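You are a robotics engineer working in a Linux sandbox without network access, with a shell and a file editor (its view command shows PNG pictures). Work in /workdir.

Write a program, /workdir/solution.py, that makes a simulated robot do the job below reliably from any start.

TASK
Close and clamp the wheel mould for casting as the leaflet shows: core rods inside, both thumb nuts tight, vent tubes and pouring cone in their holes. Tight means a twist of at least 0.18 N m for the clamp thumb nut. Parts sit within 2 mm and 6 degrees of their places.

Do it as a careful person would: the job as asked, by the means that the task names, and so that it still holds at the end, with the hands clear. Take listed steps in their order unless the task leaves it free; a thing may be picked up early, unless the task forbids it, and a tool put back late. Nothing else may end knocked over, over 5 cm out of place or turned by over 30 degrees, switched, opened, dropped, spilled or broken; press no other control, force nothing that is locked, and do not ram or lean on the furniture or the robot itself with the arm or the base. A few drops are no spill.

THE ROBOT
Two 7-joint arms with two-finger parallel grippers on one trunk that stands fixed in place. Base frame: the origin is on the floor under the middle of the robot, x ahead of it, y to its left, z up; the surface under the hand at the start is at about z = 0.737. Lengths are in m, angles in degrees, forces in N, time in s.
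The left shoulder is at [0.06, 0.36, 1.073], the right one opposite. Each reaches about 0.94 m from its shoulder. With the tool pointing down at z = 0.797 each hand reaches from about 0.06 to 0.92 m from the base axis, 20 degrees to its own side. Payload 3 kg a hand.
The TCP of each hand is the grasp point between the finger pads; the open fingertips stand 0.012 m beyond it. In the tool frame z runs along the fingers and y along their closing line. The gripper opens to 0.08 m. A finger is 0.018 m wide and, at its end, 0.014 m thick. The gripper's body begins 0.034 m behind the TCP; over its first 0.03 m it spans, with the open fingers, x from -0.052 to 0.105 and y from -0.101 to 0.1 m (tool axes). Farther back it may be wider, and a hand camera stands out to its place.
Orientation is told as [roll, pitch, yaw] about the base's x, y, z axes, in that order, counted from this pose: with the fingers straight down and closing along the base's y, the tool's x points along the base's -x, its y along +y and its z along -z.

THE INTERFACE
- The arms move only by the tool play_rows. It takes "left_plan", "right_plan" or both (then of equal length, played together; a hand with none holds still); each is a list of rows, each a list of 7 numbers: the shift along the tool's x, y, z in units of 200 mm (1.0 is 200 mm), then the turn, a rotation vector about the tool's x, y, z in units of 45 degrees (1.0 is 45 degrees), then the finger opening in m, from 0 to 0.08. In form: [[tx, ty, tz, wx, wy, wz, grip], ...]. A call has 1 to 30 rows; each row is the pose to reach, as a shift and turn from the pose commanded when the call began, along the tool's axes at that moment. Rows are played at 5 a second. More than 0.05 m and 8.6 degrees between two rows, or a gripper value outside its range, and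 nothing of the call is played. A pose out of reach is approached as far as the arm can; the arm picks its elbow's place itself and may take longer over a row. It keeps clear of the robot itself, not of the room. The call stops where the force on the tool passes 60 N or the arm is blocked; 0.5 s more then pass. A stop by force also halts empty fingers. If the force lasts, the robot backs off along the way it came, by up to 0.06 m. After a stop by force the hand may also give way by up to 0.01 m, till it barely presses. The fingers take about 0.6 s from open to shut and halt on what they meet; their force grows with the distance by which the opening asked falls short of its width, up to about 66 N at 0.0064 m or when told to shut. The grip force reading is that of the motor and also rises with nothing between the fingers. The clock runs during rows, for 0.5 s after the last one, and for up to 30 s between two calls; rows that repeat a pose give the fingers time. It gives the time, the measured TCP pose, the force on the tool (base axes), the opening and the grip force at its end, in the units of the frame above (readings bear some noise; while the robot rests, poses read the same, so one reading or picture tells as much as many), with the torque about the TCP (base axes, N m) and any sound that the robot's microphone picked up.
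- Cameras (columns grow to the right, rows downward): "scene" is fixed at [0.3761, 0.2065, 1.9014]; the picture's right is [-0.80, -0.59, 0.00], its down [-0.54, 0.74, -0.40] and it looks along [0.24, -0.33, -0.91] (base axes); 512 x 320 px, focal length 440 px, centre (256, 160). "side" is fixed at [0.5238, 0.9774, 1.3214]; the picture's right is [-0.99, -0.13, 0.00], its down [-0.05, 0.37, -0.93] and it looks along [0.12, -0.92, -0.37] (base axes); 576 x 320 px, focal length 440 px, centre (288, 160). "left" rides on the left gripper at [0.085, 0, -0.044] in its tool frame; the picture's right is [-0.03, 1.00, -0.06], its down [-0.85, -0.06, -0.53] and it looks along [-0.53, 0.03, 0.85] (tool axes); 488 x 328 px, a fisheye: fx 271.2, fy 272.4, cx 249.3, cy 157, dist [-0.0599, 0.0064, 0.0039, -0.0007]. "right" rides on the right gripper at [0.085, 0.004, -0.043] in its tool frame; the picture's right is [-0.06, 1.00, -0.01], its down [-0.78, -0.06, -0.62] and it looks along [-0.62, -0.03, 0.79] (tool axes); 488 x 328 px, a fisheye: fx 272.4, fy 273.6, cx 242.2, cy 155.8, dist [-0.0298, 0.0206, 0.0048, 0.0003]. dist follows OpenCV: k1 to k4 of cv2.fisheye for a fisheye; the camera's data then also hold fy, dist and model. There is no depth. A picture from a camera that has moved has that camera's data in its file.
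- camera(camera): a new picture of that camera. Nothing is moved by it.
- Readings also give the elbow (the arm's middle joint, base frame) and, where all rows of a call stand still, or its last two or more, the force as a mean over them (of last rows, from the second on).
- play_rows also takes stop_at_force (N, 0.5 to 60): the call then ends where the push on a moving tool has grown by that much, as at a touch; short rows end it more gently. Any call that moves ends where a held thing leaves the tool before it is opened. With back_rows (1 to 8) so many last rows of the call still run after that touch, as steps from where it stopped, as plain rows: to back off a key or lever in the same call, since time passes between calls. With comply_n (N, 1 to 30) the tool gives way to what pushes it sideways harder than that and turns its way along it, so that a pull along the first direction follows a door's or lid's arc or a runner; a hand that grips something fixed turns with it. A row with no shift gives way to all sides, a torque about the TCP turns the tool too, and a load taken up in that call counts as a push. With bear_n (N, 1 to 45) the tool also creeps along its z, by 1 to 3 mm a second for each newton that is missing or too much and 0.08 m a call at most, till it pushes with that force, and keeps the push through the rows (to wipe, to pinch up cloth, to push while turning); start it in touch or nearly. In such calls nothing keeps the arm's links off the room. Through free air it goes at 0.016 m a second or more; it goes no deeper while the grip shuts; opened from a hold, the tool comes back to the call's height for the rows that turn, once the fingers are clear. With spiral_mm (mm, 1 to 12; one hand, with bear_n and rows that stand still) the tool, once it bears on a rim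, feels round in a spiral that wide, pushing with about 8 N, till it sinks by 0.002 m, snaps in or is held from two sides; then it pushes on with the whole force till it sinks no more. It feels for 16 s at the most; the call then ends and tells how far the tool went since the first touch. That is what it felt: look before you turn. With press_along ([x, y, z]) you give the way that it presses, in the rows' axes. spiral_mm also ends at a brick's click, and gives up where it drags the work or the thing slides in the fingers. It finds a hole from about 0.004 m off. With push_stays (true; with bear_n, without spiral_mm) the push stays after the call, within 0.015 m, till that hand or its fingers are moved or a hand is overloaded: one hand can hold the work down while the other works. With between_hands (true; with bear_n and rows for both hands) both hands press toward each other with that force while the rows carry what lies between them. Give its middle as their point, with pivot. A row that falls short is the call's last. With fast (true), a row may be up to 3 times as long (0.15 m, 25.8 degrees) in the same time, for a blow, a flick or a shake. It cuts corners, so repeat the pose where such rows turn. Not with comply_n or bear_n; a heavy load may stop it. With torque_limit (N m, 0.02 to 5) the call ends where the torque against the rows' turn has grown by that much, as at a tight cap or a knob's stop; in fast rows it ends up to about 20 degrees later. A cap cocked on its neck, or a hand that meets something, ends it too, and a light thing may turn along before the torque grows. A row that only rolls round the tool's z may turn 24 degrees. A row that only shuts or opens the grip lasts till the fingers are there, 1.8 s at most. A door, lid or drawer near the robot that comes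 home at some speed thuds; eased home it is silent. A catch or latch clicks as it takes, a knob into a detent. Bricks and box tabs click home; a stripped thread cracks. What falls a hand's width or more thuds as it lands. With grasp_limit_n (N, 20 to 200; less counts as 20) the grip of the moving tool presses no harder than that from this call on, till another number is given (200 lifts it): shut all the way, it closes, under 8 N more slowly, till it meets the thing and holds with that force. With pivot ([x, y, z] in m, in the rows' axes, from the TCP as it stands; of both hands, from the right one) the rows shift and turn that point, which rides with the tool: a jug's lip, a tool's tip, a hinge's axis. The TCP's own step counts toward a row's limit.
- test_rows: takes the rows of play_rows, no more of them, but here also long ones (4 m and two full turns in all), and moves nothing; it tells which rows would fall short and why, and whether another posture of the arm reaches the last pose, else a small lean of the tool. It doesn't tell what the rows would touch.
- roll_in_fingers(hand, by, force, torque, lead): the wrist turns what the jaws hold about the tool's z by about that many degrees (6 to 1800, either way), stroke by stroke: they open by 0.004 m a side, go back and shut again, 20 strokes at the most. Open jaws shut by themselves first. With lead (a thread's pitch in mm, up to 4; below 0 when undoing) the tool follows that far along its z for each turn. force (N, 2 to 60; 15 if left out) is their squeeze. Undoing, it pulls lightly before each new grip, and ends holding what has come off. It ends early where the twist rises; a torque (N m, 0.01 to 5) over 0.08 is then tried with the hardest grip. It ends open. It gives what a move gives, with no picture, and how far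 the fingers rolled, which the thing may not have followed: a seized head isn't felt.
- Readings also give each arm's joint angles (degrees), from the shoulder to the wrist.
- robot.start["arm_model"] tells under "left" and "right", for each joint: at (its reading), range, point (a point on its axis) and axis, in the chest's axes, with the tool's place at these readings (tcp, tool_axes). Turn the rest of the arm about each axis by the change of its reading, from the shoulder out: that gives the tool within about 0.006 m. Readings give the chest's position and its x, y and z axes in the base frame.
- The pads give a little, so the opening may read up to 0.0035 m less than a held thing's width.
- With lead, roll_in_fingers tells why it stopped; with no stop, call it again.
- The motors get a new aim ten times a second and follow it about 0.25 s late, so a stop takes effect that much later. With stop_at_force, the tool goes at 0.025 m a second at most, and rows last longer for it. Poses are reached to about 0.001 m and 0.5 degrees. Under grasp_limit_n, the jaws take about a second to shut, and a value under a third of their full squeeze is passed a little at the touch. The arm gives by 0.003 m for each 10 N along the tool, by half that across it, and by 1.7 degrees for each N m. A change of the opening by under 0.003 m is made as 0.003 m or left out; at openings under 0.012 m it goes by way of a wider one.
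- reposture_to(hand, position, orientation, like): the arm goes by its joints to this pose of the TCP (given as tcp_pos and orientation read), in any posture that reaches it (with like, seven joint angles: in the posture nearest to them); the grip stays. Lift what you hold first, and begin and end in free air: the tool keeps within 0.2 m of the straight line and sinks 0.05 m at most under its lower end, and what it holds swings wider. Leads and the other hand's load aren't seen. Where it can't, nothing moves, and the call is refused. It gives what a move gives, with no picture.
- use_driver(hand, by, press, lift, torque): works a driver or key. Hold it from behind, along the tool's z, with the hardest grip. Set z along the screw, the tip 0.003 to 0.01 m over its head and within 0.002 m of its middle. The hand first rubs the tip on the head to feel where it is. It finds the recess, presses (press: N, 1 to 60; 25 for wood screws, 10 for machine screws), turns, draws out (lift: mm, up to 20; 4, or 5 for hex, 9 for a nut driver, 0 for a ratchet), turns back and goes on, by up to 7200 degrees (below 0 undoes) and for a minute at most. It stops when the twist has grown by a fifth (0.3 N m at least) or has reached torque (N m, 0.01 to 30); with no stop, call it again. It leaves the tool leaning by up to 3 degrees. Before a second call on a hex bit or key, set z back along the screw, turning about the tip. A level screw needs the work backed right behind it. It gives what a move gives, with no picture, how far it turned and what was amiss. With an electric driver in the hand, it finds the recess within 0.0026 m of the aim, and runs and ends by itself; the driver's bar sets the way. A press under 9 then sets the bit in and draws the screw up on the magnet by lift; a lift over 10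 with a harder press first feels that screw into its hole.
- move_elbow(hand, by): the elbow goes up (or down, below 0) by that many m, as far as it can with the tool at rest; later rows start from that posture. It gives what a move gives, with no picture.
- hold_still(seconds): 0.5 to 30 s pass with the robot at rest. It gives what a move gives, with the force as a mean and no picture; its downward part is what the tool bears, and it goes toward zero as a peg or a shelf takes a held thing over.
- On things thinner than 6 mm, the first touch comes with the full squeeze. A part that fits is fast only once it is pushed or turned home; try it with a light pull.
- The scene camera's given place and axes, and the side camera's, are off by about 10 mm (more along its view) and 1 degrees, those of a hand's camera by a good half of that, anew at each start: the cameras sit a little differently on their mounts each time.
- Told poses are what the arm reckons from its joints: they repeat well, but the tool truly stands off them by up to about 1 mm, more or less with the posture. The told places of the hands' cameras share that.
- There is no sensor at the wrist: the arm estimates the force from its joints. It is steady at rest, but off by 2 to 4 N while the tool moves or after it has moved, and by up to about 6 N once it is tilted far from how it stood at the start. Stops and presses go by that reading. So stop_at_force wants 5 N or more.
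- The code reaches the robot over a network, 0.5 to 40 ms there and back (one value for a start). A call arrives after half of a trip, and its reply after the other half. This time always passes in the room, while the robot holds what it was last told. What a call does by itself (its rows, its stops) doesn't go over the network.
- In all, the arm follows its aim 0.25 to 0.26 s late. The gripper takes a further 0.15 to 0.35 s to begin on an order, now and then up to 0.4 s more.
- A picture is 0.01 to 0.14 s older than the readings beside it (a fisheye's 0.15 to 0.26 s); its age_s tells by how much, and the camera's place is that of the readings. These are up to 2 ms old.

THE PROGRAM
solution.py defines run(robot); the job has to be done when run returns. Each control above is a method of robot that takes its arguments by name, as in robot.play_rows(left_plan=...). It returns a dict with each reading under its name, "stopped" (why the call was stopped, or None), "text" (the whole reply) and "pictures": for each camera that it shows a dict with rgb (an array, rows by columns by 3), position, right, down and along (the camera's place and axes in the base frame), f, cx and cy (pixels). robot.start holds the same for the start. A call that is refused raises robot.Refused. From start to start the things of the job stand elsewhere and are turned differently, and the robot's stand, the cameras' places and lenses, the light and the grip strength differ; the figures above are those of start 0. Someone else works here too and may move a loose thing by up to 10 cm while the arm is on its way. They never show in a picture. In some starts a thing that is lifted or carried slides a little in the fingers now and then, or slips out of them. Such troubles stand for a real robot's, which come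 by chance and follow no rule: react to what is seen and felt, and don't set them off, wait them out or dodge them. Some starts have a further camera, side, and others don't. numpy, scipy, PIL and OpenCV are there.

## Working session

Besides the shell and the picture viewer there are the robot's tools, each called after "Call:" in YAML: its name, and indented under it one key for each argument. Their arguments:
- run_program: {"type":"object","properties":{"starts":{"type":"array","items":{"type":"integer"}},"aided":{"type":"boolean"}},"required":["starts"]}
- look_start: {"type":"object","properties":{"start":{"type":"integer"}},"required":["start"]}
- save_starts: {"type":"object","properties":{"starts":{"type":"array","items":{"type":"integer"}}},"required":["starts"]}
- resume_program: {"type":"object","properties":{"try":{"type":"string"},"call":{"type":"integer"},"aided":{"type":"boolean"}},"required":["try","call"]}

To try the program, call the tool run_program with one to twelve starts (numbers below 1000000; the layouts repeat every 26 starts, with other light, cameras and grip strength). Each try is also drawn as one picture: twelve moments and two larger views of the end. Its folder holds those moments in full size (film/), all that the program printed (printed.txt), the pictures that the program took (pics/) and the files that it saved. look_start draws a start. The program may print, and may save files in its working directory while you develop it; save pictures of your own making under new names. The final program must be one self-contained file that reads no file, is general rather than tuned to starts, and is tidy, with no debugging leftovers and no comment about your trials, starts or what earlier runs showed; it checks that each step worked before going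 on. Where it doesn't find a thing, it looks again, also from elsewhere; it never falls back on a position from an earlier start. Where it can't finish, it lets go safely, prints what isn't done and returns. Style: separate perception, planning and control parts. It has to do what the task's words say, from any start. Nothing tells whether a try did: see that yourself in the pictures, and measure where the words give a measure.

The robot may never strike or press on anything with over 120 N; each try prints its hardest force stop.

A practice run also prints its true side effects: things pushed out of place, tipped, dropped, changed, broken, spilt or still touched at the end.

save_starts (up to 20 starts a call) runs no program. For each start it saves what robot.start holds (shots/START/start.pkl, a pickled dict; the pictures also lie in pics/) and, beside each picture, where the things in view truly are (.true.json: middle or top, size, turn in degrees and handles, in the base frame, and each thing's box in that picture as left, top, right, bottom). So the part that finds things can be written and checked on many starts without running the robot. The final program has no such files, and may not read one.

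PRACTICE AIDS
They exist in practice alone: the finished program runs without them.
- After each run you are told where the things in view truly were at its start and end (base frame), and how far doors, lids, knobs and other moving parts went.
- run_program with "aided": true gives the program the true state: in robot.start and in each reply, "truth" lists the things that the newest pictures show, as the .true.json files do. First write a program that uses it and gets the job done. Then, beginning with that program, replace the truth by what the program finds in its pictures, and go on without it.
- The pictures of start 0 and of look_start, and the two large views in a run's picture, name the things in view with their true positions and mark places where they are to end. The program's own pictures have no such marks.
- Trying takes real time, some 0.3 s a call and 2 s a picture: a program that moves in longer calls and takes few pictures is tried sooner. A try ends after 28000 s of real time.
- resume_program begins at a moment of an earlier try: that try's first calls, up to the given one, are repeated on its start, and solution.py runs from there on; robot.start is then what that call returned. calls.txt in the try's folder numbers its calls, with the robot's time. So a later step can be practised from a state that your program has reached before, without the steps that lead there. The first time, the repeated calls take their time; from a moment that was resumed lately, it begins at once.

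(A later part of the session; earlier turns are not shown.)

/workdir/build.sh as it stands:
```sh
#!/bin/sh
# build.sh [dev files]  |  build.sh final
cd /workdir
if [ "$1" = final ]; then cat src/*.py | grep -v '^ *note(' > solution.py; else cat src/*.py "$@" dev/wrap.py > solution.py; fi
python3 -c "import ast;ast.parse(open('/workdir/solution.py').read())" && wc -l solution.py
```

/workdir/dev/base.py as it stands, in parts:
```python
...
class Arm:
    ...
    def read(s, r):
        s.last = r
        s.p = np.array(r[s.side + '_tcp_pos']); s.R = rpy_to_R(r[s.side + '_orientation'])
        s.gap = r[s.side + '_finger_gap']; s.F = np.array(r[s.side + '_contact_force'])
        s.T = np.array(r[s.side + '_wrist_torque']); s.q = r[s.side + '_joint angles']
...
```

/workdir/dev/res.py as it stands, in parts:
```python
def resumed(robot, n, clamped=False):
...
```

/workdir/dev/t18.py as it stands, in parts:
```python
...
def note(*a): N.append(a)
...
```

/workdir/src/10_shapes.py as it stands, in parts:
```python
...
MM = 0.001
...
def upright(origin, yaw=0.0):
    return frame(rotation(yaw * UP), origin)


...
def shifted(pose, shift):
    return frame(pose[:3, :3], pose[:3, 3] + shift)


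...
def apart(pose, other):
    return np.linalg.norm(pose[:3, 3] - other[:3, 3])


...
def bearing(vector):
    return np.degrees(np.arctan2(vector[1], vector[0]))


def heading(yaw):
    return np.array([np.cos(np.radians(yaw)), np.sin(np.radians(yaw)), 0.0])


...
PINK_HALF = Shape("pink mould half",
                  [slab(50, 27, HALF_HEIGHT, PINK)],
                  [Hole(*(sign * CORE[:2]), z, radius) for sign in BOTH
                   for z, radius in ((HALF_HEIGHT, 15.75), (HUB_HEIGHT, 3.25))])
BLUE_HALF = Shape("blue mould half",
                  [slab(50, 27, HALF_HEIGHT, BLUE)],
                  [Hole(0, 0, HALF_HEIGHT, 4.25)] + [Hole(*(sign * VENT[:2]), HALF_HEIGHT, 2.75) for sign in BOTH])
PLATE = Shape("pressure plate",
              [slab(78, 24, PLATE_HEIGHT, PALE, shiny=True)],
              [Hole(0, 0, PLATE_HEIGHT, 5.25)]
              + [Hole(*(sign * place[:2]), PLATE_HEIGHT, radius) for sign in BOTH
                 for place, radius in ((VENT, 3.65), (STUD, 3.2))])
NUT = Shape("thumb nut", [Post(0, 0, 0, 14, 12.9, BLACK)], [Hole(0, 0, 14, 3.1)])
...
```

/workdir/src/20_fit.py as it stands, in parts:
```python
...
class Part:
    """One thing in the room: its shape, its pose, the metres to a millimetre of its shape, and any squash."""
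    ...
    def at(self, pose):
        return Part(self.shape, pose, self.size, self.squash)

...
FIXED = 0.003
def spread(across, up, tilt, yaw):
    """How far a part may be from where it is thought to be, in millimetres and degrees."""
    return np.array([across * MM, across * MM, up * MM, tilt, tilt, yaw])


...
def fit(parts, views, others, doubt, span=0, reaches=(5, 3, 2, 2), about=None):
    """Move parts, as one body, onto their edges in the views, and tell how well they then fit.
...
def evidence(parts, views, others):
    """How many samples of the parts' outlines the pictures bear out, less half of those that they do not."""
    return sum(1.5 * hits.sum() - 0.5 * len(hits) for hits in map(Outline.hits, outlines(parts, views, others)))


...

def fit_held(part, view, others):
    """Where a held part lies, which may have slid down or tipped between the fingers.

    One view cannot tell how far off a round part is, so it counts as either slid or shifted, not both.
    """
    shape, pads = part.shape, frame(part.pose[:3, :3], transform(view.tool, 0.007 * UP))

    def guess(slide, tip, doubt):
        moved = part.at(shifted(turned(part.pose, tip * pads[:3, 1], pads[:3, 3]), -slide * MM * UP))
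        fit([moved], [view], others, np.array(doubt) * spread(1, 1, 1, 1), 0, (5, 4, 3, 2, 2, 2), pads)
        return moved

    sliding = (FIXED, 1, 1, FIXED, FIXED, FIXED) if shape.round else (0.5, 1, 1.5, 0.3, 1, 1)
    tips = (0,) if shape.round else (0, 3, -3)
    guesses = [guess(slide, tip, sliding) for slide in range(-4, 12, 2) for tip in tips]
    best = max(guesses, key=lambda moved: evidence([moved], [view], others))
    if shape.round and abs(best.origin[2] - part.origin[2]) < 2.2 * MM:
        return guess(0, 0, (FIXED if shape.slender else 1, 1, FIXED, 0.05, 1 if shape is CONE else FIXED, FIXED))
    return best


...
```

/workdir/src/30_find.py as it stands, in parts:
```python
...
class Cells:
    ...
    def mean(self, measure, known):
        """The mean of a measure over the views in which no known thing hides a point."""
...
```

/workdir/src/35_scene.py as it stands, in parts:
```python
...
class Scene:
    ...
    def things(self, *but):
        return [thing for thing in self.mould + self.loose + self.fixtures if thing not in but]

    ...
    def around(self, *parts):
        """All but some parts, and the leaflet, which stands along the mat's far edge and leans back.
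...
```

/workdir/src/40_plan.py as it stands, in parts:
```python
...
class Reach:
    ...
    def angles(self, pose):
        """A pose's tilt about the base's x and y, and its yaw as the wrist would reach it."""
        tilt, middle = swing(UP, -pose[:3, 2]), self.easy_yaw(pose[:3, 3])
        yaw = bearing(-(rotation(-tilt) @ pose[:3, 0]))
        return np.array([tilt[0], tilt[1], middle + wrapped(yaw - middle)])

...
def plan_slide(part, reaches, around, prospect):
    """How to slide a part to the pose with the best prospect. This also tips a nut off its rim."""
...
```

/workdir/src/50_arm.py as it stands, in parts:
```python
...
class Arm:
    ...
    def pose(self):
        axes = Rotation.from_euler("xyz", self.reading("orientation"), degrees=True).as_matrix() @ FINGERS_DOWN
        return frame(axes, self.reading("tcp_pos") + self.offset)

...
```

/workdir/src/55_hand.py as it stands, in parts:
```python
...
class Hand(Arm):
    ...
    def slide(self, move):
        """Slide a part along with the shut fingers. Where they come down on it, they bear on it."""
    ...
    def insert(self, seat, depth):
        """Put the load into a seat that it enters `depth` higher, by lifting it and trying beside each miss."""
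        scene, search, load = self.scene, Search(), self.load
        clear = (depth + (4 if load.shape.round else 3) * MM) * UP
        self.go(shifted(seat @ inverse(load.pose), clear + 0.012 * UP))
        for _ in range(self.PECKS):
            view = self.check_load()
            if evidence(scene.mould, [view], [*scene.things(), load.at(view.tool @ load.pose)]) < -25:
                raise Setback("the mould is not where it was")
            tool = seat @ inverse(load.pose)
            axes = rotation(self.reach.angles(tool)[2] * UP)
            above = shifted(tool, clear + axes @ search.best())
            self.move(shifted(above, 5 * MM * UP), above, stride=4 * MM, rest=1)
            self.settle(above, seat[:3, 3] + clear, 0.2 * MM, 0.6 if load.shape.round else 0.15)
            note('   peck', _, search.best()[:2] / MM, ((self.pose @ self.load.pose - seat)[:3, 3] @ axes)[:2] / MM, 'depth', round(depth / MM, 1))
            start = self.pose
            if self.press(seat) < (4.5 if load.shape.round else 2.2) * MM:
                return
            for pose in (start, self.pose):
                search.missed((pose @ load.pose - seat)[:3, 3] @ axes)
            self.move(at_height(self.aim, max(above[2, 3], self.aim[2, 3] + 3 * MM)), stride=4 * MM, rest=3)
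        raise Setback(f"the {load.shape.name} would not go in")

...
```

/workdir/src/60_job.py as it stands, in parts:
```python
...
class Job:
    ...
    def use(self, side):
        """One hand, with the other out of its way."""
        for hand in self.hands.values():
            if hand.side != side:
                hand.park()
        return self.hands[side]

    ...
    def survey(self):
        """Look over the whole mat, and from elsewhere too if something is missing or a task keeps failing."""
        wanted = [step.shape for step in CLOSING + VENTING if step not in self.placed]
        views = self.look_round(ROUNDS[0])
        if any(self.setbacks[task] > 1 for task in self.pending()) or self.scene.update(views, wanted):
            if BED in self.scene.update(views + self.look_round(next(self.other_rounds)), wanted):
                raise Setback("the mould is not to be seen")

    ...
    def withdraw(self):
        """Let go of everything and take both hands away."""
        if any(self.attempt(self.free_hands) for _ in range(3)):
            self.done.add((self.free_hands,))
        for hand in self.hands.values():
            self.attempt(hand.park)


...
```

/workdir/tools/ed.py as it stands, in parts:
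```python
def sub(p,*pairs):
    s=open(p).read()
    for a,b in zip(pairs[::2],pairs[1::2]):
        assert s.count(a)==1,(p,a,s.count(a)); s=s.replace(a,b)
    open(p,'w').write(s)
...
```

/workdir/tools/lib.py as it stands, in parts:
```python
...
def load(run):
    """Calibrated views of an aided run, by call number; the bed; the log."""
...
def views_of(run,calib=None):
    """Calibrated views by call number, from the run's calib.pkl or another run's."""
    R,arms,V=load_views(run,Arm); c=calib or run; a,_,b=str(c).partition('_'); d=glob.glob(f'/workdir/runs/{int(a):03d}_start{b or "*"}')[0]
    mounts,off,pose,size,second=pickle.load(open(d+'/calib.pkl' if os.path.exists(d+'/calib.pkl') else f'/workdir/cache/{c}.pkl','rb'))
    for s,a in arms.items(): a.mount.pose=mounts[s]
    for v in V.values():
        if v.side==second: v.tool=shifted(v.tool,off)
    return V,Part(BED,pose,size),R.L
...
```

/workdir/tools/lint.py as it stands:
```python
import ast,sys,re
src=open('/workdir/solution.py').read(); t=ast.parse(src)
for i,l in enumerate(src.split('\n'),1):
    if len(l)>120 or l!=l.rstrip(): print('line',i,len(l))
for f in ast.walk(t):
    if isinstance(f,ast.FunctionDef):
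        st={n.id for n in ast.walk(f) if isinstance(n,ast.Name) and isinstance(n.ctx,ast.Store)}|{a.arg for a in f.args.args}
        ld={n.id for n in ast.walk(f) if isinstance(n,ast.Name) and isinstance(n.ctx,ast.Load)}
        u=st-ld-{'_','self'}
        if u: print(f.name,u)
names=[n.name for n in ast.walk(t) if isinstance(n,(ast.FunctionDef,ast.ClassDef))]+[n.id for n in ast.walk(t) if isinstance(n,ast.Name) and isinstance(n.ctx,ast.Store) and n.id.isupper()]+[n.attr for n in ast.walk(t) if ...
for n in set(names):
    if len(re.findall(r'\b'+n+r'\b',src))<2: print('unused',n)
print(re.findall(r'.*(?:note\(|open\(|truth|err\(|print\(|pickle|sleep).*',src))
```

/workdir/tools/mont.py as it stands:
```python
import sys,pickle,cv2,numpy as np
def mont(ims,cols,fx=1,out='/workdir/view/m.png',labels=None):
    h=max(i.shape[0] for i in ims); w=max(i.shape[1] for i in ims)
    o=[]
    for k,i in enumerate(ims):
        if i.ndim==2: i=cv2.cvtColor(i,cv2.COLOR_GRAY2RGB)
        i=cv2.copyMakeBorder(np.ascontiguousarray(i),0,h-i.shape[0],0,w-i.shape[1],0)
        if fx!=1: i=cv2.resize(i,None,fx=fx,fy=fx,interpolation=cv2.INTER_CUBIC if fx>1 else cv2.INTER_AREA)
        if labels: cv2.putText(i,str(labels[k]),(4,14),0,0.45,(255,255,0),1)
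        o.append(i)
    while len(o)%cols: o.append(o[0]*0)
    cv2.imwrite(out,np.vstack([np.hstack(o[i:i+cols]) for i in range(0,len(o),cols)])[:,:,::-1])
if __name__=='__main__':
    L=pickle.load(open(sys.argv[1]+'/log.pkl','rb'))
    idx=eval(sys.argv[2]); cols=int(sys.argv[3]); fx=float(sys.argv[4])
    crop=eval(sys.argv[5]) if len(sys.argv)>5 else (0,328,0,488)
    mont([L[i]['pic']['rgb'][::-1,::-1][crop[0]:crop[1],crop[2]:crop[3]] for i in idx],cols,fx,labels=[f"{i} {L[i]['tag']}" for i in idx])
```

View /workdir/view/m.png

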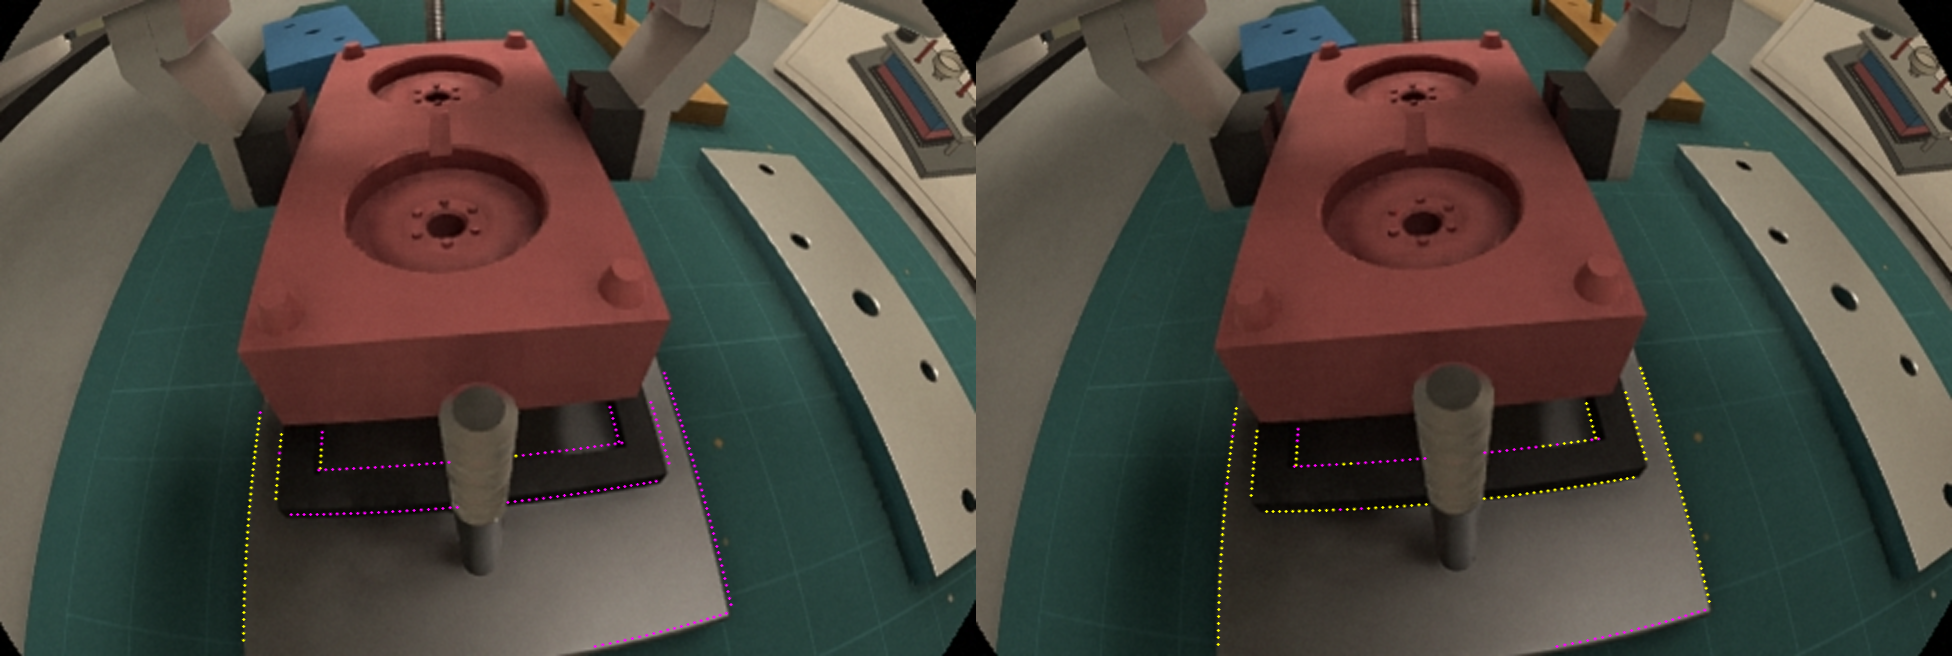

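```bash
cd /workdir && cat tools/ed.py && python3 - <<'EOF'
import re
p='/workdir/src/20_fit.py'; s=open(p).read()
old='''def fit_held(part, view, others):'''
new='''def have_moved(parts, view, others):
    """Whether a view speaks against some parts being about where they are thought to be."""
    seen = [part.at(part.pose) for part in parts]
    fit(seen, [view], seen + others, spread(0.7, 0.4, 0.02, 0.3), 0, (3, 2))
    return evidence(seen, [view], seen + others) < -25


def fit_held(part, view, others):'''
assert s.count(old)==1; open(p,'w').write(s.replace(old,new))
p='/workdir/src/55_hand.py'; s=open(p).read()
old='''            if evidence(scene.mould, [view], [*scene.things(), load.at(view.tool @ load.pose)]) < -25:'''
new='''            if have_moved(scene.mould, view, [*scene.things(*scene.mould), load.at(view.tool @ load.pose)]):'''
assert s.count(old)==1; open(p,'w').write(s.replace(old,new))
EOF
cat > /tmp/fa.py <<'EOF'
exec(open('/workdir/tools/lib.py').read())
V,bed,L=views_of('35_7012')
rng=np.random.default_rng(0)
for k in (73,115):
    v=V[k]
    held=Part(PINK_HALF,upright((0.6704,-0.0249,0.7738),bearing(bed.pose[:3,0])),bed.size)
    print(k,have_moved([bed],v,[held]))
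    for d in (0.5,1,2,3,5,10,20,40,80):
        res=[];old=[]
        for a in range(0,360,30):
            b=bed.at(shifted(bed.pose,d*MM*heading(a+7)))
            res.append(have_moved([b],v,[held])); old.append(evidence([b],[v],[b,held])<-25)
        print('  ',d,np.mean(res).round(2),np.mean(old).round(2))
EOF
python3 /tmp/fa.py
```

```text
def sub(p,*pairs):
    s=open(p).read()
    for a,b in zip(pairs[::2],pairs[1::2]):
        assert s.count(a)==1,(p,a,s.count(a)); s=s.replace(a,b)
    open(p,'w').write(s)
def cut(p,a,b,new):
    s=open(p).read(); i=s.index(a); j=s.index(b,i) if b else len(s); open(p,'w').write(s[:i]+new+s[j:])
73 False
   0.5 0.0 0.58
   1 0.0 0.5
   2 0.17 0.92
   3 0.25 1.0
   5 0.67 1.0
   10 0.67 1.0
   20 0.75 1.0
   40 0.83 1.0
   80 0.92 0.92
115 False
   0.5 0.0 0.25
   1 0.0 0.5
   2 0.0 0.75
   3 0.33 0.75
   5 0.67 0.83
   10 0.83 0.92
   20 0.58 1.0
   40 1.0 0.92
   80 0.83 0.92
```

```bash
cd /workdir && grep -h "in hand" runs/03[145]*/notes.txt | sed 's/.*mould //' | sort -n | awk '{a[NR]=$1} END{print NR; for(i=1;i<=30;i++) printf "%s ", a[i]; print ""}'; cat > /tmp/fa.py <<'EOF'
exec(open('/workdir/tools/lib.py').read())
V,bed,L=views_of('35_7012')
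def ev(parts, view, others, doubt, reaches):
    seen = [part.at(part.pose) for part in parts]
    s=fit(seen, [view], seen + others, doubt, 0, reaches)
    return int(evidence(seen, [view], seen + others))
for doubt,reaches in ((spread(0.7, 0.4, 0.02, 0.3),(3,2)),(spread(0.3, 0.2, FIXED, FIXED),(2,)),(spread(0.3, FIXED, FIXED, FIXED),(2,))):
  for k in (73,115):
    v=V[k]
    held=Part(PINK_HALF,upright((0.6704,-0.0249,0.7738),bearing(bed.pose[:3,0])),bed.size)
    print(k,ev([bed],v,[held],doubt,reaches))
    for d in (0.5,1,3,5,10,40,80):
        print('  ',d,sorted(ev([bed.at(shifted(bed.pose,d*MM*heading(a+7)))],v,[held],doubt,reaches) for a in range(0,360,30)))
EOF
python3 /tmp/fa.py
```

```text
386
0.0 0.24 0.31 0.37 0.39 0.45 0.48 0.49 0.56 0.6 0.61 0.65 0.65 0.67 0.68 0.68 0.68 0.68 0.68 0.69 0.69 0.7 0.7 0.71 0.72 0.72 0.72 0.73 0.73 0.73 
73 172
   0.5 [172, 172, 172, 172, 172, 172, 173, 173, 173, 173, 175, 175]
   1 [54, 54, 55, 97, 115, 171, 172, 172, 172, 172, 172, 173]
   3 [-100, -98, -92, -5, 8, 10, 11, 18, 20, 23, 28, 87]
   5 [-107, -103, -103, -102, -92, -84, -80, -59, -12, 7, 16, 75]
   10 [-109, -108, -108, -100, -85, -77, -65, -49, -23, -19, 10, 73]
   40 [-234, -129, -120, -107, -102, -83, -56, -54, -50, -47, -25, -16]
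   80 [-198, -184, -181, -173, -162, -141, -104, -54, -38, -32, -29, 0]
115 175
   0.5 [174, 174, 174, 174, 174, 174, 174, 175, 175, 175, 177, 177]
   1 [174, 174, 174, 174, 174, 174, 175, 175, 175, 175, 176, 177]
   3 [-109, -104, -99, -94, -21, 9, 14, 17, 22, 26, 28, 80]
   5 [-113, -108, -108, -102, -96, -92, -79, -69, -14, -6, 11, 68]
   10 [-116, -113, -95, -94, -76, -72, -67, -56, -40, -35, 12, 72]
   40 [-235, -137, -130, -97, -96, -71, -60, -58, -57, -56, -29, -26]
   80 [-165, -164, -153, -140, -119, -106, -101, -80, -71, -30, -24, 0]
73 156
   0.5 [-27, 14, 32, 52, 80, 86, 96, 149, 154, 158, 161, 170]
   1 [-32, -27, -10, 32, 38, 61, 83, 88, 93, 104, 154, 161]
   3 [-98, -98, -97, -89, -82, -28, -20, -17, -8, 1, 14, 79]
   5 [-106, -103, -103, -99, -91, -89, -83, -62, -48, -48, -6, 71]
   10 [-110, -110, -108, -105, -104, -103, -97, -82, -78, -36, -28, 51]
   40 [-235, -166, -131, -131, -123, -107, -102, -82, -57, -55, -53, -25]
   80 [-217, -204, -204, -182, -165, -149, -106, -59, -56, -50, -29, 0]
115 176
   0.5 [148, 164, 172, 172, 174, 174, 174, 174, 174, 176, 176, 178]
   1 [8, 54, 56, 57, 64, 129, 130, 161, 165, 172, 174, 175]
   3 [-111, -108, -107, -94, -93, -89, -78, -78, 5, 9, 25, 78]
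   5 [-111, -109, -103, -103, -102, -97, -90, -72, -9, -4, 12, 63]
   10 [-117, -112, -111, -106, -105, -80, -77, -76, -66, -36, 12, 70]
   40 [-234, -144, -141, -129, -128, -98, -73, -63, -59, -58, -57, -25]
   80 [-211, -193, -168, -165, -162, -156, -90, -88, -73, -33, -31, 0]
73 82
   0.5 [-47, -32, -28, 12, 25, 69, 80, 85, 85, 86, 86, 92]
   1 [-31, -27, -27, -21, -19, 62, 82, 84, 85, 93, 95, 95]
   3 [-98, -98, -94, -89, -82, -39, -32, -31, -19, -18, 2, 16]
   5 [-105, -103, -103, -101, -91, -85, -83, -65, -51, -48, -33, 0]
   10 [-114, -110, -110, -105, -104, -104, -103, -82, -78, -36, -29, -25]
   40 [-233, -166, -134, -132, -124, -103, -102, -85, -56, -55, -53, -25]
   80 [-218, -218, -204, -183, -168, -148, -107, -68, -54, -50, -29, 0]
115 176
   0.5 [150, 155, 174, 174, 174, 175, 175, 175, 175, 176, 176, 178]
   1 [5, 50, 54, 56, 57, 119, 130, 163, 172, 173, 174, 175]
   3 [-110, -107, -105, -94, -93, -89, -78, -78, 5, 9, 25, 78]
   5 [-111, -109, -105, -103, -102, -97, -89, -73, -9, -9, 12, 63]
   10 [-117, -112, -109, -109, -107, -82, -77, -76, -66, -33, 12, 71]
   40 [-234, -148, -147, -131, -129, -98, -73, -63, -62, -60, -57, -25]
   80 [-209, -196, -168, -165, -162, -151, -90, -90, -75, -34, -33, 0]
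```

```bash
cd /workdir && python3 - <<'EOF'
exec(open('/workdir/tools/ed.py').read())
sub('src/20_fit.py','spread(0.7, 0.4, 0.02, 0.3), 0, (3, 2))','spread(0.3, 0.2, FIXED, FIXED), 0, (2,))')
EOF
cat > dev/ex15.py <<'EOF'


def run(robot):
    job = resumed(robot, 0); sc = job.scene
    job.survey()
    for shape in (PINK_HALF, BLUE_HALF, NUT, PLATE):
        part = [p for p in sc.loose if p.shape is shape][-1]
        move = plan_slide(part, job.reaches, sc.around(part), lambda p, pose: 40 - 300 * apart(pose, p.pose))
        note('=====', shape.name, move.side, move.cost, (move.goal - move.start)[:3, 3] / MM, move.grip.hold[:3, 3] / MM, job.reaches[move.side].angles(move.start @ move.grip.hold))
        job.use(move.side).slide(move)
    job.survey()
    job.withdraw()
EOF
./build.sh dev/res.py dev/ex15.py
```

```text
1993 solution.py
```

Call:
resume_program:
  try: "035_start7008"
  call: 36
  aided: true

```text
start 7008: the program ran to its end; ended at 363 s after 91 calls; force stops 0; side effects: none; picture: runs/037_start7008/film.png
truly, at the start (base frame, m): pink mould half middle [0.667, -0.144, 0.753], turned 75.0 degrees; blue mould half middle [0.677, 0.253, 0.751], turned 95.0 degrees; pressure plate middle [0.772, 0.018, 0.746], turned 87.0 degrees; brass core rod middle [0.779, 0.259, 0.757], turned 153.0 degrees; vent tube middle [0.791, 0.16, 0.771], turned -14.0 degrees; brass core rod middle [0.768, 0.195, 0.757], turned 151.0 degrees; vent tube middle [0.789, 0.117, 0.771], turned 99.0 degrees; pouring cone middle [0.848, -0.174, 0.765], turned -88.0 degrees; clamp thumb nut middle [0.746, -0.111, 0.749], turned 103.0 degrees; clamp thumb nut middle [0.774, -0.324, 0.749], turned 172.0 degrees; clamp bed middle [0.677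, 0.011, 0.772], turned -93.0 degrees; teal project board middle [0.721, 0.009, 0.746], turned -93.0 degrees
truly, at the end (base frame, m): pink mould half middle [0.61, -0.13, 0.753], turned 75.0 degrees; blue mould half middle [0.618, 0.249, 0.751], turned 95.0 degrees; pressure plate middle [0.811, -0.025, 0.746], turned 87.0 degrees; brass core rod middle [0.779, 0.259, 0.757], turned 153.0 degrees; vent tube middle [0.791, 0.16, 0.771], turned -14.0 degrees; brass core rod middle [0.768, 0.195, 0.757], turned 151.0 degrees; vent tube middle [0.789, 0.117, 0.771], turned 99.0 degrees; pouring cone middle [0.847, -0.174, 0.765], turned -88.0 degrees; clamp thumb nut middle [0.745, -0.111, 0.749], turned 103.0 degrees; clamp thumb nut middle [0.714, -0.323, 0.749], turned 165.0 degrees
cpu 129
```

```bash
cd /workdir && grep -v guess runs/037_start7008/notes.txt; ./build.sh final && python3 tools/lint.py; grep -n "note\|err(\|true_of" solution.py
```

```text
   [1] ! move_elbow right hand out of reach, approached as far as the arm can: row 1
[19 t=112] survey 12 12 half e-0.1,0.2,-0.2,y-0.4 half e-0.5,-0.4,-0.3,y0.5 late e-0.1,-0.4,-0.2,y0.4  nut e-0.7,-0.2,0.1  nut e-0.1,0.2,0.5 cone e-0.6,0.0,0.8 tube e-0.0,-0.1,-0.6 tube e-0.2,-0.5,-0.6  rod e-0.4,0.2,-0.6  rod e-0.3,-0.4,-0.6
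[19 t=112] ===== pink mould half right 26.472 [-58.08  15.05   0.  ] [ -0. -46.  14.] [-0.   -0.   75.47]
[23 t=148]   located 0.94 e-0.6,-0.2,-0.5,y0.5 [-0.09  0.27 -0.22]
[26 t=157]   slide [-58.08  15.05   0.  ] [ 0.4  0.6 -0.9]
[27 t=162]   slid [1.2 0.9 0.6] e-1.6,0.6,-0.3,y0.5
[30 t=166] ===== blue mould half left 24.757 [-59.81  -4.79   0.  ] [  0. -40.  14.] [-0.    0.    4.58]
[35 t=195]   located 0.89 e-0.2,0.4,-0.3,y-0.4 [-0.07  0.21 -0.08]
[38 t=204]   slide [-59.81  -4.79   0.  ] [-0.6 -0.3  0.9]
[39 t=209]   slid [-0.5 -0.9  3.1] e-0.9,-0.6,-0.2,y-0.4
[42 t=213] ===== thumb nut right 24.752 [-60.     0.02   0.  ] [26.  0. 14.] [-0.    0.   -0.02]
[47 t=227]   located 0.81 e0.5,0.2,-0.5 [ 0.56  0.01 -0.97]
[50 t=236]   slide [-60.     0.02   0.  ] [ 0.3 -0.5  0.2]
[51 t=241]   slid [-1.   0.8 -0.9] e-0.1,-0.8,0.5
[54 t=245] ===== pressure plate right 38.296 [ 40.47 -44.3    0.  ] [-2.76  1.43 15.66] [12.99 -7.5  60.  ]
[58 t=270]   located 0.99 e0.1,-0.1,-0.5,y0.4 [ 0.21  0.25 -0.17]
[62 t=280]   slide [ 40.47 -44.3    0.  ] [ 0.9 -1.2  2.5]
[63 t=285]   slid [ 0.2 -1.7  6. ] e-2.7,1.3,-0.2,y0.4
   [67] ! move_elbow right hand out of reach, approached as far as the arm can: row 1
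   [68] ! move_elbow right hand out of reach, approached as far as the arm can: row 1
[86 t=330] survey 12 12 half e-0.5,-0.3,-0.2,y-0.3 half e-0.4,0.2,-0.2,y0.5 late e0.1,-0.2,-0.1,y0.3  nut e0.3,0.5,0.4  nut e0.2,-0.2,0.2 cone e0.3,0.1,0.8 tube e-0.3,-0.5,-0.6 tube e0.0,-0.1,-0.6  rod e-0.4,-0.5,-0.6  rod e-0.2,0.1,-0.6
1891 solution.py
unused __len__
['            print(f"Setback: {setback}.")', '    print(f"Not done: {\', \'.join(left)}." if left else "The mould is closed and clamped, with its tubes and cone in.")']
```

Call:
run_program:
  starts: [8001,8002,8003,8004,8005,8006,8007,8008,8009,8010,8011,8012]

```text
start 8001: the program ran to its end; ended at 1198 s after 712 calls; force stops 0; side effects: none; picture: runs/038_start8001/film.png
truly, at the start (base frame, m): pink mould half middle [0.621, 0.199, 0.764], turned 174.0 degrees; blue mould half middle [0.603, -0.233, 0.762], turned -179.0 degrees; pressure plate middle [0.727, -0.064, 0.757], turned 89.0 degrees; brass core rod middle [0.782, 0.185, 0.77], turned -161.0 degrees; vent tube middle [0.755, 0.124, 0.78], turned -150.0 degrees; brass core rod middle [0.775, 0.142, 0.77], turned -21.0 degrees; vent tube middle [0.77, 0.032, 0.78], turned 14.0 degrees; pouring cone middle [0.798, -0.15, 0.775], turned -72.0 degrees; clamp thumb nut middle [0.663, -0.289, 0.76], turned 169.0 degrees; clamp thumb nut middle [0.745, -0.289, 0.76], turned -68.0 degrees; clamp bed middle [0.643, -0.038, 0.782], turned -98.0 degrees; teal project board middle [0.686, -0.044, 0.757], turned -98.0 degrees; mould leaflet middle [0.948, -0.081, 0.877], turned -98.0 degrees
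truly, at the end (base frame, m): pink mould half middle [0.636, -0.038, 0.773], turned 80.0 degrees; blue mould half middle [0.636, -0.038, 0.789], turned -100.0 degrees; pressure plate middle [0.635, -0.039, 0.801], turned 80.0 degrees; vent tube middle [0.63, -0.011, 0.814], turned 162.0 degrees; vent tube middle [0.642, -0.066, 0.814], turned -31.0 degrees; pouring cone middle [0.636, -0.038, 0.81], turned -16.0 degrees; clamp thumb nut middle [0.647, 0.024, 0.812], turned 36.0 degrees; clamp thumb nut middle [0.624, -0.101, 0.812], turned -19.0 degrees
The mould is closed and clamped, with its tubes and cone in.

start 8002: the program ran to its end; ended at 1106 s after 694 calls; force stops 0; side effects: none; picture: runs/038_start8002/film.png
truly, at the start (base frame, m): pink mould half middle [0.629, 0.239, 0.761], turned 88.0 degrees; blue mould half middle [0.625, -0.12, 0.76], turned -115.0 degrees; pressure plate middle [0.722, 0.041, 0.755], turned -97.0 degrees; brass core rod middle [0.747, 0.278, 0.765], turned 123.0 degrees; vent tube middle [0.706, 0.199, 0.777], turned 38.0 degrees; brass core rod middle [0.71, 0.26, 0.765], turned -24.0 degrees; vent tube middle [0.728, 0.164, 0.779], turned 140.0 degrees; pouring cone middle [0.777, -0.035, 0.773], turned -104.0 degrees; clamp thumb nut middle [0.757, -0.148, 0.758], turned -3.0 degrees; clamp thumb nut middle [0.695, -0.193, 0.758], turned -36.0 degrees; clamp bed middle [0.625, 0.058, 0.78], turned -91.0 degrees; teal project board middle [0.667, 0.058, 0.755], turned -91.0 degrees
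truly, at the end (base frame, m): pink mould half middle [0.622, 0.057, 0.771], turned 89.0 degrees; blue mould half middle [0.622, 0.057, 0.786], turned -91.0 degrees; pressure plate middle [0.622, 0.056, 0.798], turned -91.0 degrees; brass core rod middle [0.622, 0.079, 0.777], turned 103.0 degrees; vent tube middle [0.612, 0.082, 0.81], turned -8.0 degrees; brass core rod middle [0.621, 0.035, 0.777], turned -46.0 degrees; vent tube middle [0.631, 0.031, 0.81], turned 100.0 degrees; pouring cone middle [0.621, 0.057, 0.806], turned -55.0 degrees; clamp thumb nut middle [0.621, -0.004, 0.808], turned 139.0 degrees; clamp thumb nut middle [0.624, 0.118, 0.808], turned 1.0 degrees
The mould is closed and clamped, with its tubes and cone in.

start 8003: the program ran to its end; ended at 1186 s after 690 calls; force stops 0; side effects: none; picture: runs/038_start8003/film.png
truly, at the start (base frame, m): pink mould half middle [0.608, 0.12, 0.755], turned 27.0 degrees; blue mould half middle [0.631, -0.282, 0.753], turned 162.0 degrees; pressure plate middle [0.756, -0.059, 0.748], turned -112.0 degrees; brass core rod middle [0.754, 0.181, 0.759], turned -97.0 degrees; vent tube middle [0.748, 0.101, 0.771], turned -20.0 degrees; brass core rod middle [0.778, 0.133, 0.761], turned 161.0 degrees; vent tube middle [0.767, 0.044, 0.773], turned -160.0 degrees; pouring cone middle [0.747, -0.292, 0.767], turned 49.0 degrees; clamp thumb nut middle [0.813, -0.116, 0.751], turned 86.0 degrees; clamp thumb nut middle [0.716, -0.407, 0.751], turned -93.0 degrees; clamp bed middle [0.644, -0.057, 0.774], turned -97.0 degrees; teal project board middle [0.688, -0.062, 0.747], turned -97.0 degrees
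truly, at the end (base frame, m): pink mould half middle [0.643, -0.056, 0.765], turned 81.0 degrees; blue mould half middle [0.643, -0.057, 0.781], turned -99.0 degrees; pressure plate middle [0.642, -0.057, 0.794], turned -99.0 degrees; brass core rod middle [0.647, -0.033, 0.772], turned -144.0 degrees; vent tube middle [0.636, -0.028, 0.807], turned -67.0 degrees; brass core rod middle [0.639, -0.08, 0.772], turned 126.0 degrees; vent tube middle [0.65, -0.085, 0.807], turned 161.0 degrees; pouring cone middle [0.643, -0.057, 0.803], turned 96.0 degrees; clamp thumb nut middle [0.632, -0.122, 0.805], turned 119.0 degrees; clamp thumb nut middle [0.653, 0.008, 0.805], turned 156.0 degrees
The mould is closed and clamped, with its tubes and cone in.

start 8004: the program ran to its end; ended at 1730 s after 719 calls; force stops 0; side effects: mo nut on the floor; picture: runs/038_start8004/film.png
truly, at the start (base frame, m): pink mould half middle [0.701, 0.096, 0.75], turned 20.0 degrees; blue mould half middle [0.651, -0.274, 0.748], turned 159.0 degrees; pressure plate middle [0.743, -0.1, 0.744], turned 80.0 degrees; vent tube middle [0.744, 0.048, 0.766], turned 20.0 degrees; vent tube middle [0.764, 0.005, 0.767], turned -153.0 degrees; pouring cone middle [0.827, -0.111, 0.761], turned -99.0 degrees; clamp thumb nut middle [0.804, -0.055, 0.747], turned 36.0 degrees; clamp thumb nut middle [0.693, -0.458, 0.738], turned -35.0 degrees; clamp bed middle [0.645, -0.083, 0.768], turned -100.0 degrees; teal project board middle [0.687, -0.09, 0.743], turned -100.0 degrees; mould leaflet middle [0.958, -0.119, 0.864], turned -102.0 degrees
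truly, at the end (base frame, m): pink mould half middle [0.646, -0.083, 0.759], turned -100.0 degrees; blue mould half middle [0.646, -0.083, 0.774], turned -100.0 degrees; pressure plate middle [0.646, -0.084, 0.786], turned 81.0 degrees; vent tube middle [0.619, -0.201, 0.766], turned 3.0 degrees; vent tube middle [0.56, -0.191, 0.766], turned -178.0 degrees; pouring cone middle [0.827, -0.111, 0.761], turned -99.0 degrees; clamp thumb nut middle [0.082, -0.453, -0.002], turned 167.0 degrees; clamp thumb nut middle [0.656, -0.024, 0.798], turned -178.0 degrees
Setback: the blue mould half is not where it was.
Setback: the thumb nut slipped out of the fingers.
Setback: the thumb nut is not to be seen.
Setback: the thumb nut is not to be seen.
Setback: the thumb nut is not to be seen.
Setback: the thumb nut is not to be seen.
Setback: the thumb nut is not to be seen.
Setback: there is no room to take the thumb nut.
Not done: find the parts, fit the thumb nut, run the thumb nut down, tighten both thumb nuts, fit the vent tube, fit the vent tube, fit the pouring cone, check the finished mould.

start 8005: the program ran to its end; ended at 1273 s after 750 calls; force stops 0; side effects: none; picture: runs/038_start8005/film.png
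truly, at the start (base frame, m): pink mould half middle [0.628, 0.199, 0.75], turned -86.0 degrees; blue mould half middle [0.649, -0.194, 0.749], turned 120.0 degrees; pressure plate middle [0.779, -0.039, 0.744], turned 87.0 degrees; brass core rod middle [0.811, 0.193, 0.756], turned -53.0 degrees; vent tube middle [0.802, 0.108, 0.768], turned 20.0 degrees; brass core rod middle [0.784, 0.156, 0.754], turned 13.0 degrees; vent tube middle [0.798, 0.065, 0.768], turned -133.0 degrees; pouring cone middle [0.86, -0.002, 0.762], turned -175.0 degrees; clamp thumb nut middle [0.827, -0.176, 0.747], turned -142.0 degrees; clamp thumb nut middle [0.672, -0.318, 0.747], turned 87.0 degrees; clamp bed middle [0.682, -0.034, 0.769], turned -96.0 degrees; teal project board middle [0.725, -0.039, 0.743], turned -96.0 degrees
truly, at the end (base frame, m): pink mould half middle [0.684, -0.032, 0.76], turned -97.0 degrees; blue mould half middle [0.684, -0.032, 0.775], turned 83.0 degrees; pressure plate middle [0.683, -0.033, 0.788], turned 83.0 degrees; vent tube middle [0.677, -0.006, 0.801], turned -17.0 degrees; vent tube middle [0.692, -0.059, 0.801], turned -171.0 degrees; pouring cone middle [0.684, -0.032, 0.797], turned -126.0 degrees; clamp thumb nut middle [0.676, -0.095, 0.798], turned -124.0 degrees; clamp thumb nut middle [0.691, 0.03, 0.799], turned 13.0 degrees
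Setback: the thumb nut is not where it was.
The mould is closed and clamped, with its tubes and cone in.

start 8006: the program ran to its end; ended at 1117 s after 657 calls; force stops 0; side effects: none; picture: runs/038_start8006/film.png
truly, at the start (base frame, m): pink mould half middle [0.581, -0.182, 0.756], turned -61.0 degrees; blue mould half middle [0.547, 0.163, 0.754], turned 148.0 degrees; pressure plate middle [0.693, -0.03, 0.749], turned 78.0 degrees; brass core rod middle [0.68, 0.227, 0.76], turned 94.0 degrees; vent tube middle [0.685, 0.144, 0.773], turned 107.0 degrees; brass core rod middle [0.705, 0.191, 0.762], turned 153.0 degrees; vent tube middle [0.704, 0.101, 0.775], turned -67.0 degrees; pouring cone middle [0.731, -0.162, 0.768], turned -127.0 degrees; clamp thumb nut middle [0.751, 0.09, 0.752], turned 153.0 degrees; clamp thumb nut middle [0.737, -0.306, 0.752], turned 84.0 degrees; clamp bed middle [0.594, -0.013, 0.775], turned -90.0 degrees; teal project board middle [0.639, -0.013, 0.749], turned -90.0 degrees
truly, at the end (base frame, m): pink mould half middle [0.594, -0.012, 0.766], turned -93.0 degrees; blue mould half middle [0.594, -0.012, 0.782], turned 87.0 degrees; pressure plate middle [0.593, -0.013, 0.795], turned 87.0 degrees; brass core rod middle [0.595, 0.012, 0.773], turned 65.0 degrees; vent tube middle [0.603, -0.04, 0.808], turned 64.0 degrees; brass core rod middle [0.593, -0.036, 0.773], turned 136.0 degrees; vent tube middle [0.584, 0.015, 0.808], turned -102.0 degrees; pouring cone middle [0.594, -0.012, 0.804], turned -91.0 degrees; clamp thumb nut middle [0.59, -0.078, 0.806], turned 57.0 degrees; clamp thumb nut middle [0.597, 0.054, 0.806], turned -89.0 degrees
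The mould is closed and clamped, with its tubes and cone in.

start 8007: the program ran to its end; ended at 1204 s after 736 calls; force stops 0; side effects: none; picture: runs/038_start8007/film.png
truly, at the start (base frame, m): pink mould half middle [0.702, 0.164, 0.751], turned -177.0 degrees; blue mould half middle [0.747, -0.239, 0.75], turned 112.0 degrees; pressure plate middle [0.807, -0.065, 0.745], turned -93.0 degrees; brass core rod middle [0.773, 0.16, 0.757], turned 20.0 degrees; vent tube middle [0.789, 0.077, 0.769], turned -93.0 degrees; brass core rod middle [0.766, 0.098, 0.755], turned -76.0 degrees; vent tube middle [0.796, 0.035, 0.769], turned 113.0 degrees; pouring cone middle [0.88, -0.197, 0.763], turned 126.0 degrees; clamp thumb nut middle [0.816, -0.264, 0.748], turned -6.0 degrees; clamp thumb nut middle [0.821, -0.401, 0.748], turned -12.0 degrees; clamp bed middle [0.715, -0.09, 0.77], turned -79.0 degrees
truly, at the end (base frame, m): pink mould half middle [0.709, -0.096, 0.761], turned 102.0 degrees; blue mould half middle [0.71, -0.096, 0.776], turned 102.0 degrees; pressure plate middle [0.709, -0.097, 0.788], turned -78.0 degrees; brass core rod middle [0.714, -0.118, 0.768], turned 10.0 degrees; vent tube middle [0.694, -0.073, 0.801], turned -116.0 degrees; brass core rod middle [0.705, -0.074, 0.768], turned -91.0 degrees; vent tube middle [0.725, -0.118, 0.801], turned 89.0 degrees; pouring cone middle [0.71, -0.096, 0.797], turned -169.0 degrees; clamp thumb nut middle [0.697, -0.035, 0.799], turned 136.0 degrees; clamp thumb nut middle [0.721, -0.157, 0.798], turned -115.0 degrees
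The mould is closed and clamped, with its tubes and cone in.

start 8008: the program ran to its end; ended at 1081 s after 646 calls; force stops 0; side effects: none; picture: runs/038_start8008/film.png
truly, at the start (base frame, m): pink mould half middle [0.632, -0.336, 0.755], turned 61.0 degrees; blue mould half middle [0.667, 0.073, 0.754], turned 80.0 degrees; pressure plate middle [0.785, -0.173, 0.749], turned 68.0 degrees; brass core rod middle [0.806, 0.086, 0.759], turned -110.0 degrees; vent tube middle [0.79, -0.002, 0.771], turned -100.0 degrees; brass core rod middle [0.797, 0.022, 0.759], turned -65.0 degrees; vent tube middle [0.803, -0.053, 0.773], turned -98.0 degrees; pouring cone middle [0.851, -0.293, 0.767], turned 4.0 degrees; clamp thumb nut middle [0.733, -0.339, 0.752], turned 90.0 degrees; clamp thumb nut middle [0.797, -0.461, 0.752], turned 130.0 degrees; clamp bed middle [0.685, -0.145, 0.774], turned -98.0 degrees; teal project board middle [0.727, -0.151, 0.749], turned -98.0 degrees
truly, at the end (base frame, m): pink mould half middle [0.685, -0.145, 0.765], turned 81.0 degrees; blue mould half middle [0.685, -0.145, 0.78], turned 81.0 degrees; pressure plate middle [0.684, -0.146, 0.792], turned 81.0 degrees; brass core rod middle [0.688, -0.123, 0.772], turned -134.0 degrees; vent tube middle [0.691, -0.172, 0.805], turned -100.0 degrees; brass core rod middle [0.681, -0.167, 0.772], turned -53.0 degrees; vent tube middle [0.679, -0.118, 0.805], turned -90.0 degrees; pouring cone middle [0.685, -0.145, 0.801], turned 79.0 degrees; clamp thumb nut middle [0.694, -0.084, 0.803], turned 169.0 degrees; clamp thumb nut middle [0.674, -0.206, 0.802], turned -172.0 degrees
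The mould is closed and clamped, with its tubes and cone in.

start 8009: the program ran to its end; ended at 1181 s after 713 calls; force stops 0; side effects: none; picture: runs/038_start8009/film.png
truly, at the start (base frame, m): pink mould half middle [0.623, -0.046, 0.751], turned 101.0 degrees; blue mould half middle [0.559, 0.358, 0.75], turned -107.0 degrees; pressure plate middle [0.711, 0.125, 0.745], turned -86.0 degrees; brass core rod middle [0.71, 0.377, 0.757], turned -13.0 degrees; vent tube middle [0.717, 0.293, 0.769], turned -118.0 degrees; brass core rod middle [0.714, 0.335, 0.757], turned 72.0 degrees; vent tube middle [0.721, 0.252, 0.769], turned 61.0 degrees; pouring cone middle [0.676, -0.02, 0.763], turned 54.0 degrees; clamp thumb nut middle [0.774, 0.008, 0.748], turned 156.0 degrees; clamp thumb nut middle [0.658, -0.17, 0.748], turned 85.0 degrees; clamp bed middle [0.627, 0.137, 0.77], turned -85.0 degrees; teal project board middle [0.669, 0.14, 0.745], turned -85.0 degrees
truly, at the end (base frame, m): pink mould half middle [0.627, 0.136, 0.761], turned 92.0 degrees; blue mould half middle [0.628, 0.136, 0.776], turned 92.0 degrees; pressure plate middle [0.627, 0.135, 0.788], turned -87.0 degrees; vent tube middle [0.616, 0.16, 0.8], turned -166.0 degrees; vent tube middle [0.639, 0.111, 0.8], turned 26.0 degrees; pouring cone middle [0.627, 0.136, 0.796], turned 59.0 degrees; clamp thumb nut middle [0.63, 0.074, 0.798], turned 171.0 degrees; clamp thumb nut middle [0.625, 0.197, 0.798], turned 74.0 degrees
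The mould is closed and clamped, with its tubes and cone in.

start 8010: the program ran to its end; ended at 1123 s after 677 calls; force stops 0; side effects: none; picture: runs/038_start8010/film.png
truly, at the start (base frame, m): pink mould half middle [0.646, 0.283, 0.76], turned -13.0 degrees; blue mould half middle [0.644, -0.128, 0.758], turned -151.0 degrees; pressure plate middle [0.749, 0.059, 0.754], turned 94.0 degrees; brass core rod middle [0.735, 0.297, 0.766], turned -98.0 degrees; vent tube middle [0.715, 0.231, 0.776], turned 119.0 degrees; brass core rod middle [0.737, 0.255, 0.766], turned -3.0 degrees; vent tube middle [0.739, 0.171, 0.777], turned -149.0 degrees; pouring cone middle [0.811, 0.082, 0.771], turned -40.0 degrees; clamp thumb nut middle [0.785, -0.07, 0.756], turned 86.0 degrees; clamp thumb nut middle [0.7, -0.203, 0.756], turned -44.0 degrees; clamp bed middle [0.64, 0.06, 0.778], turned -88.0 degrees; teal project board middle [0.682, 0.061, 0.753], turned -88.0 degrees
truly, at the end (base frame, m): pink mould half middle [0.636, 0.058, 0.769], turned -88.0 degrees; blue mould half middle [0.636, 0.058, 0.784], turned -88.0 degrees; pressure plate middle [0.635, 0.058, 0.797], turned 92.0 degrees; vent tube middle [0.625, 0.082, 0.809], turned 73.0 degrees; vent tube middle [0.647, 0.033, 0.809], turned 167.0 degrees; pouring cone middle [0.636, 0.058, 0.805], turned -69.0 degrees; clamp thumb nut middle [0.638, -0.003, 0.807], turned -168.0 degrees; clamp thumb nut middle [0.633, 0.12, 0.807], turned -65.0 degrees
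The mould is closed and clamped, with its tubes and cone in.

start 8011: the program ran to its end; ended at 1146 s after 650 calls; force stops 0; side effects: none; picture: runs/038_start8011/film.png
truly, at the start (base frame, m): pink mould half middle [0.606, 0.299, 0.759], turned -6.0 degrees; blue mould half middle [0.605, -0.117, 0.757], turned 64.0 degrees; pressure plate middle [0.737, 0.054, 0.753], turned 82.0 degrees; brass core rod middle [0.702, 0.332, 0.763], turned 73.0 degrees; vent tube middle [0.704, 0.244, 0.776], turned 13.0 degrees; brass core rod middle [0.723, 0.279, 0.765], turned 151.0 degrees; vent tube middle [0.723, 0.191, 0.778], turned 54.0 degrees; pouring cone middle [0.648, -0.044, 0.771], turned 165.0 degrees; clamp thumb nut middle [0.778, -0.01, 0.755], turned -96.0 degrees; clamp thumb nut middle [0.765, -0.163, 0.755], turned 101.0 degrees; clamp bed middle [0.615, 0.078, 0.778], turned -90.0 degrees; teal project board middle [0.659, 0.078, 0.752], turned -90.0 degrees; mould leaflet middle [0.937, 0.089, 0.872], turned -89.0 degrees
truly, at the end (base frame, m): pink mould half middle [0.617, 0.08, 0.769], turned -95.0 degrees; blue mould half middle [0.617, 0.08, 0.785], turned 85.0 degrees; pressure plate middle [0.617, 0.081, 0.797], turned 86.0 degrees; brass core rod middle [0.619, 0.103, 0.776], turned 70.0 degrees; vent tube middle [0.609, 0.108, 0.811], turned -35.0 degrees; vent tube middle [0.625, 0.053, 0.811], turned 10.0 degrees; pouring cone middle [0.617, 0.08, 0.806], turned 170.0 degrees; clamp thumb nut middle [0.611, 0.016, 0.808], turned -84.0 degrees; clamp thumb nut middle [0.622, 0.144, 0.808], turned 153.0 degrees
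The mould is closed and clamped, with its tubes and cone in.

start 8012: the program ran to its end; ended at 1191 s after 727 calls; force stops 0; side effects: none; picture: runs/038_start8012/film.png
truly, at the start (base frame, m): pink mould half middle [0.637, 0.218, 0.759], turned -19.0 degrees; blue mould half middle [0.72, -0.157, 0.757], turned 62.0 degrees; pressure plate middle [0.792, 0.045, 0.752], turned -86.0 degrees; brass core rod middle [0.777, 0.301, 0.765], turned -51.0 degrees; vent tube middle [0.788, 0.214, 0.777], turned 170.0 degrees; brass core rod middle [0.782, 0.258, 0.765], turned 88.0 degrees; vent tube middle [0.793, 0.171, 0.777], turned 88.0 degrees; pouring cone middle [0.792, -0.082, 0.771], turned 92.0 degrees; clamp thumb nut middle [0.878, -0.079, 0.755], turned 40.0 degrees; clamp thumb nut middle [0.782, -0.278, 0.755], turned -76.0 degrees; clamp bed middle [0.7, 0.047, 0.778], turned -83.0 degrees; teal project board middle [0.743, 0.052, 0.752], turned -83.0 degrees
truly, at the end (base frame, m): pink mould half middle [0.699, 0.045, 0.769], turned -84.0 degrees; blue mould half middle [0.699, 0.045, 0.784], turned 96.0 degrees; pressure plate middle [0.699, 0.044, 0.797], turned -84.0 degrees; brass core rod middle [0.702, 0.022, 0.776], turned -85.0 degrees; vent tube middle [0.686, 0.07, 0.81], turned 130.0 degrees; brass core rod middle [0.697, 0.068, 0.776], turned 66.0 degrees; vent tube middle [0.712, 0.02, 0.81], turned 56.0 degrees; pouring cone middle [0.699, 0.045, 0.806], turned 133.0 degrees; clamp thumb nut middle [0.706, -0.019, 0.808], turned -174.0 degrees; clamp thumb nut middle [0.692, 0.109, 0.808], turned -39.0 degrees
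The mould is closed and clamped, with its tubes and cone in.
```

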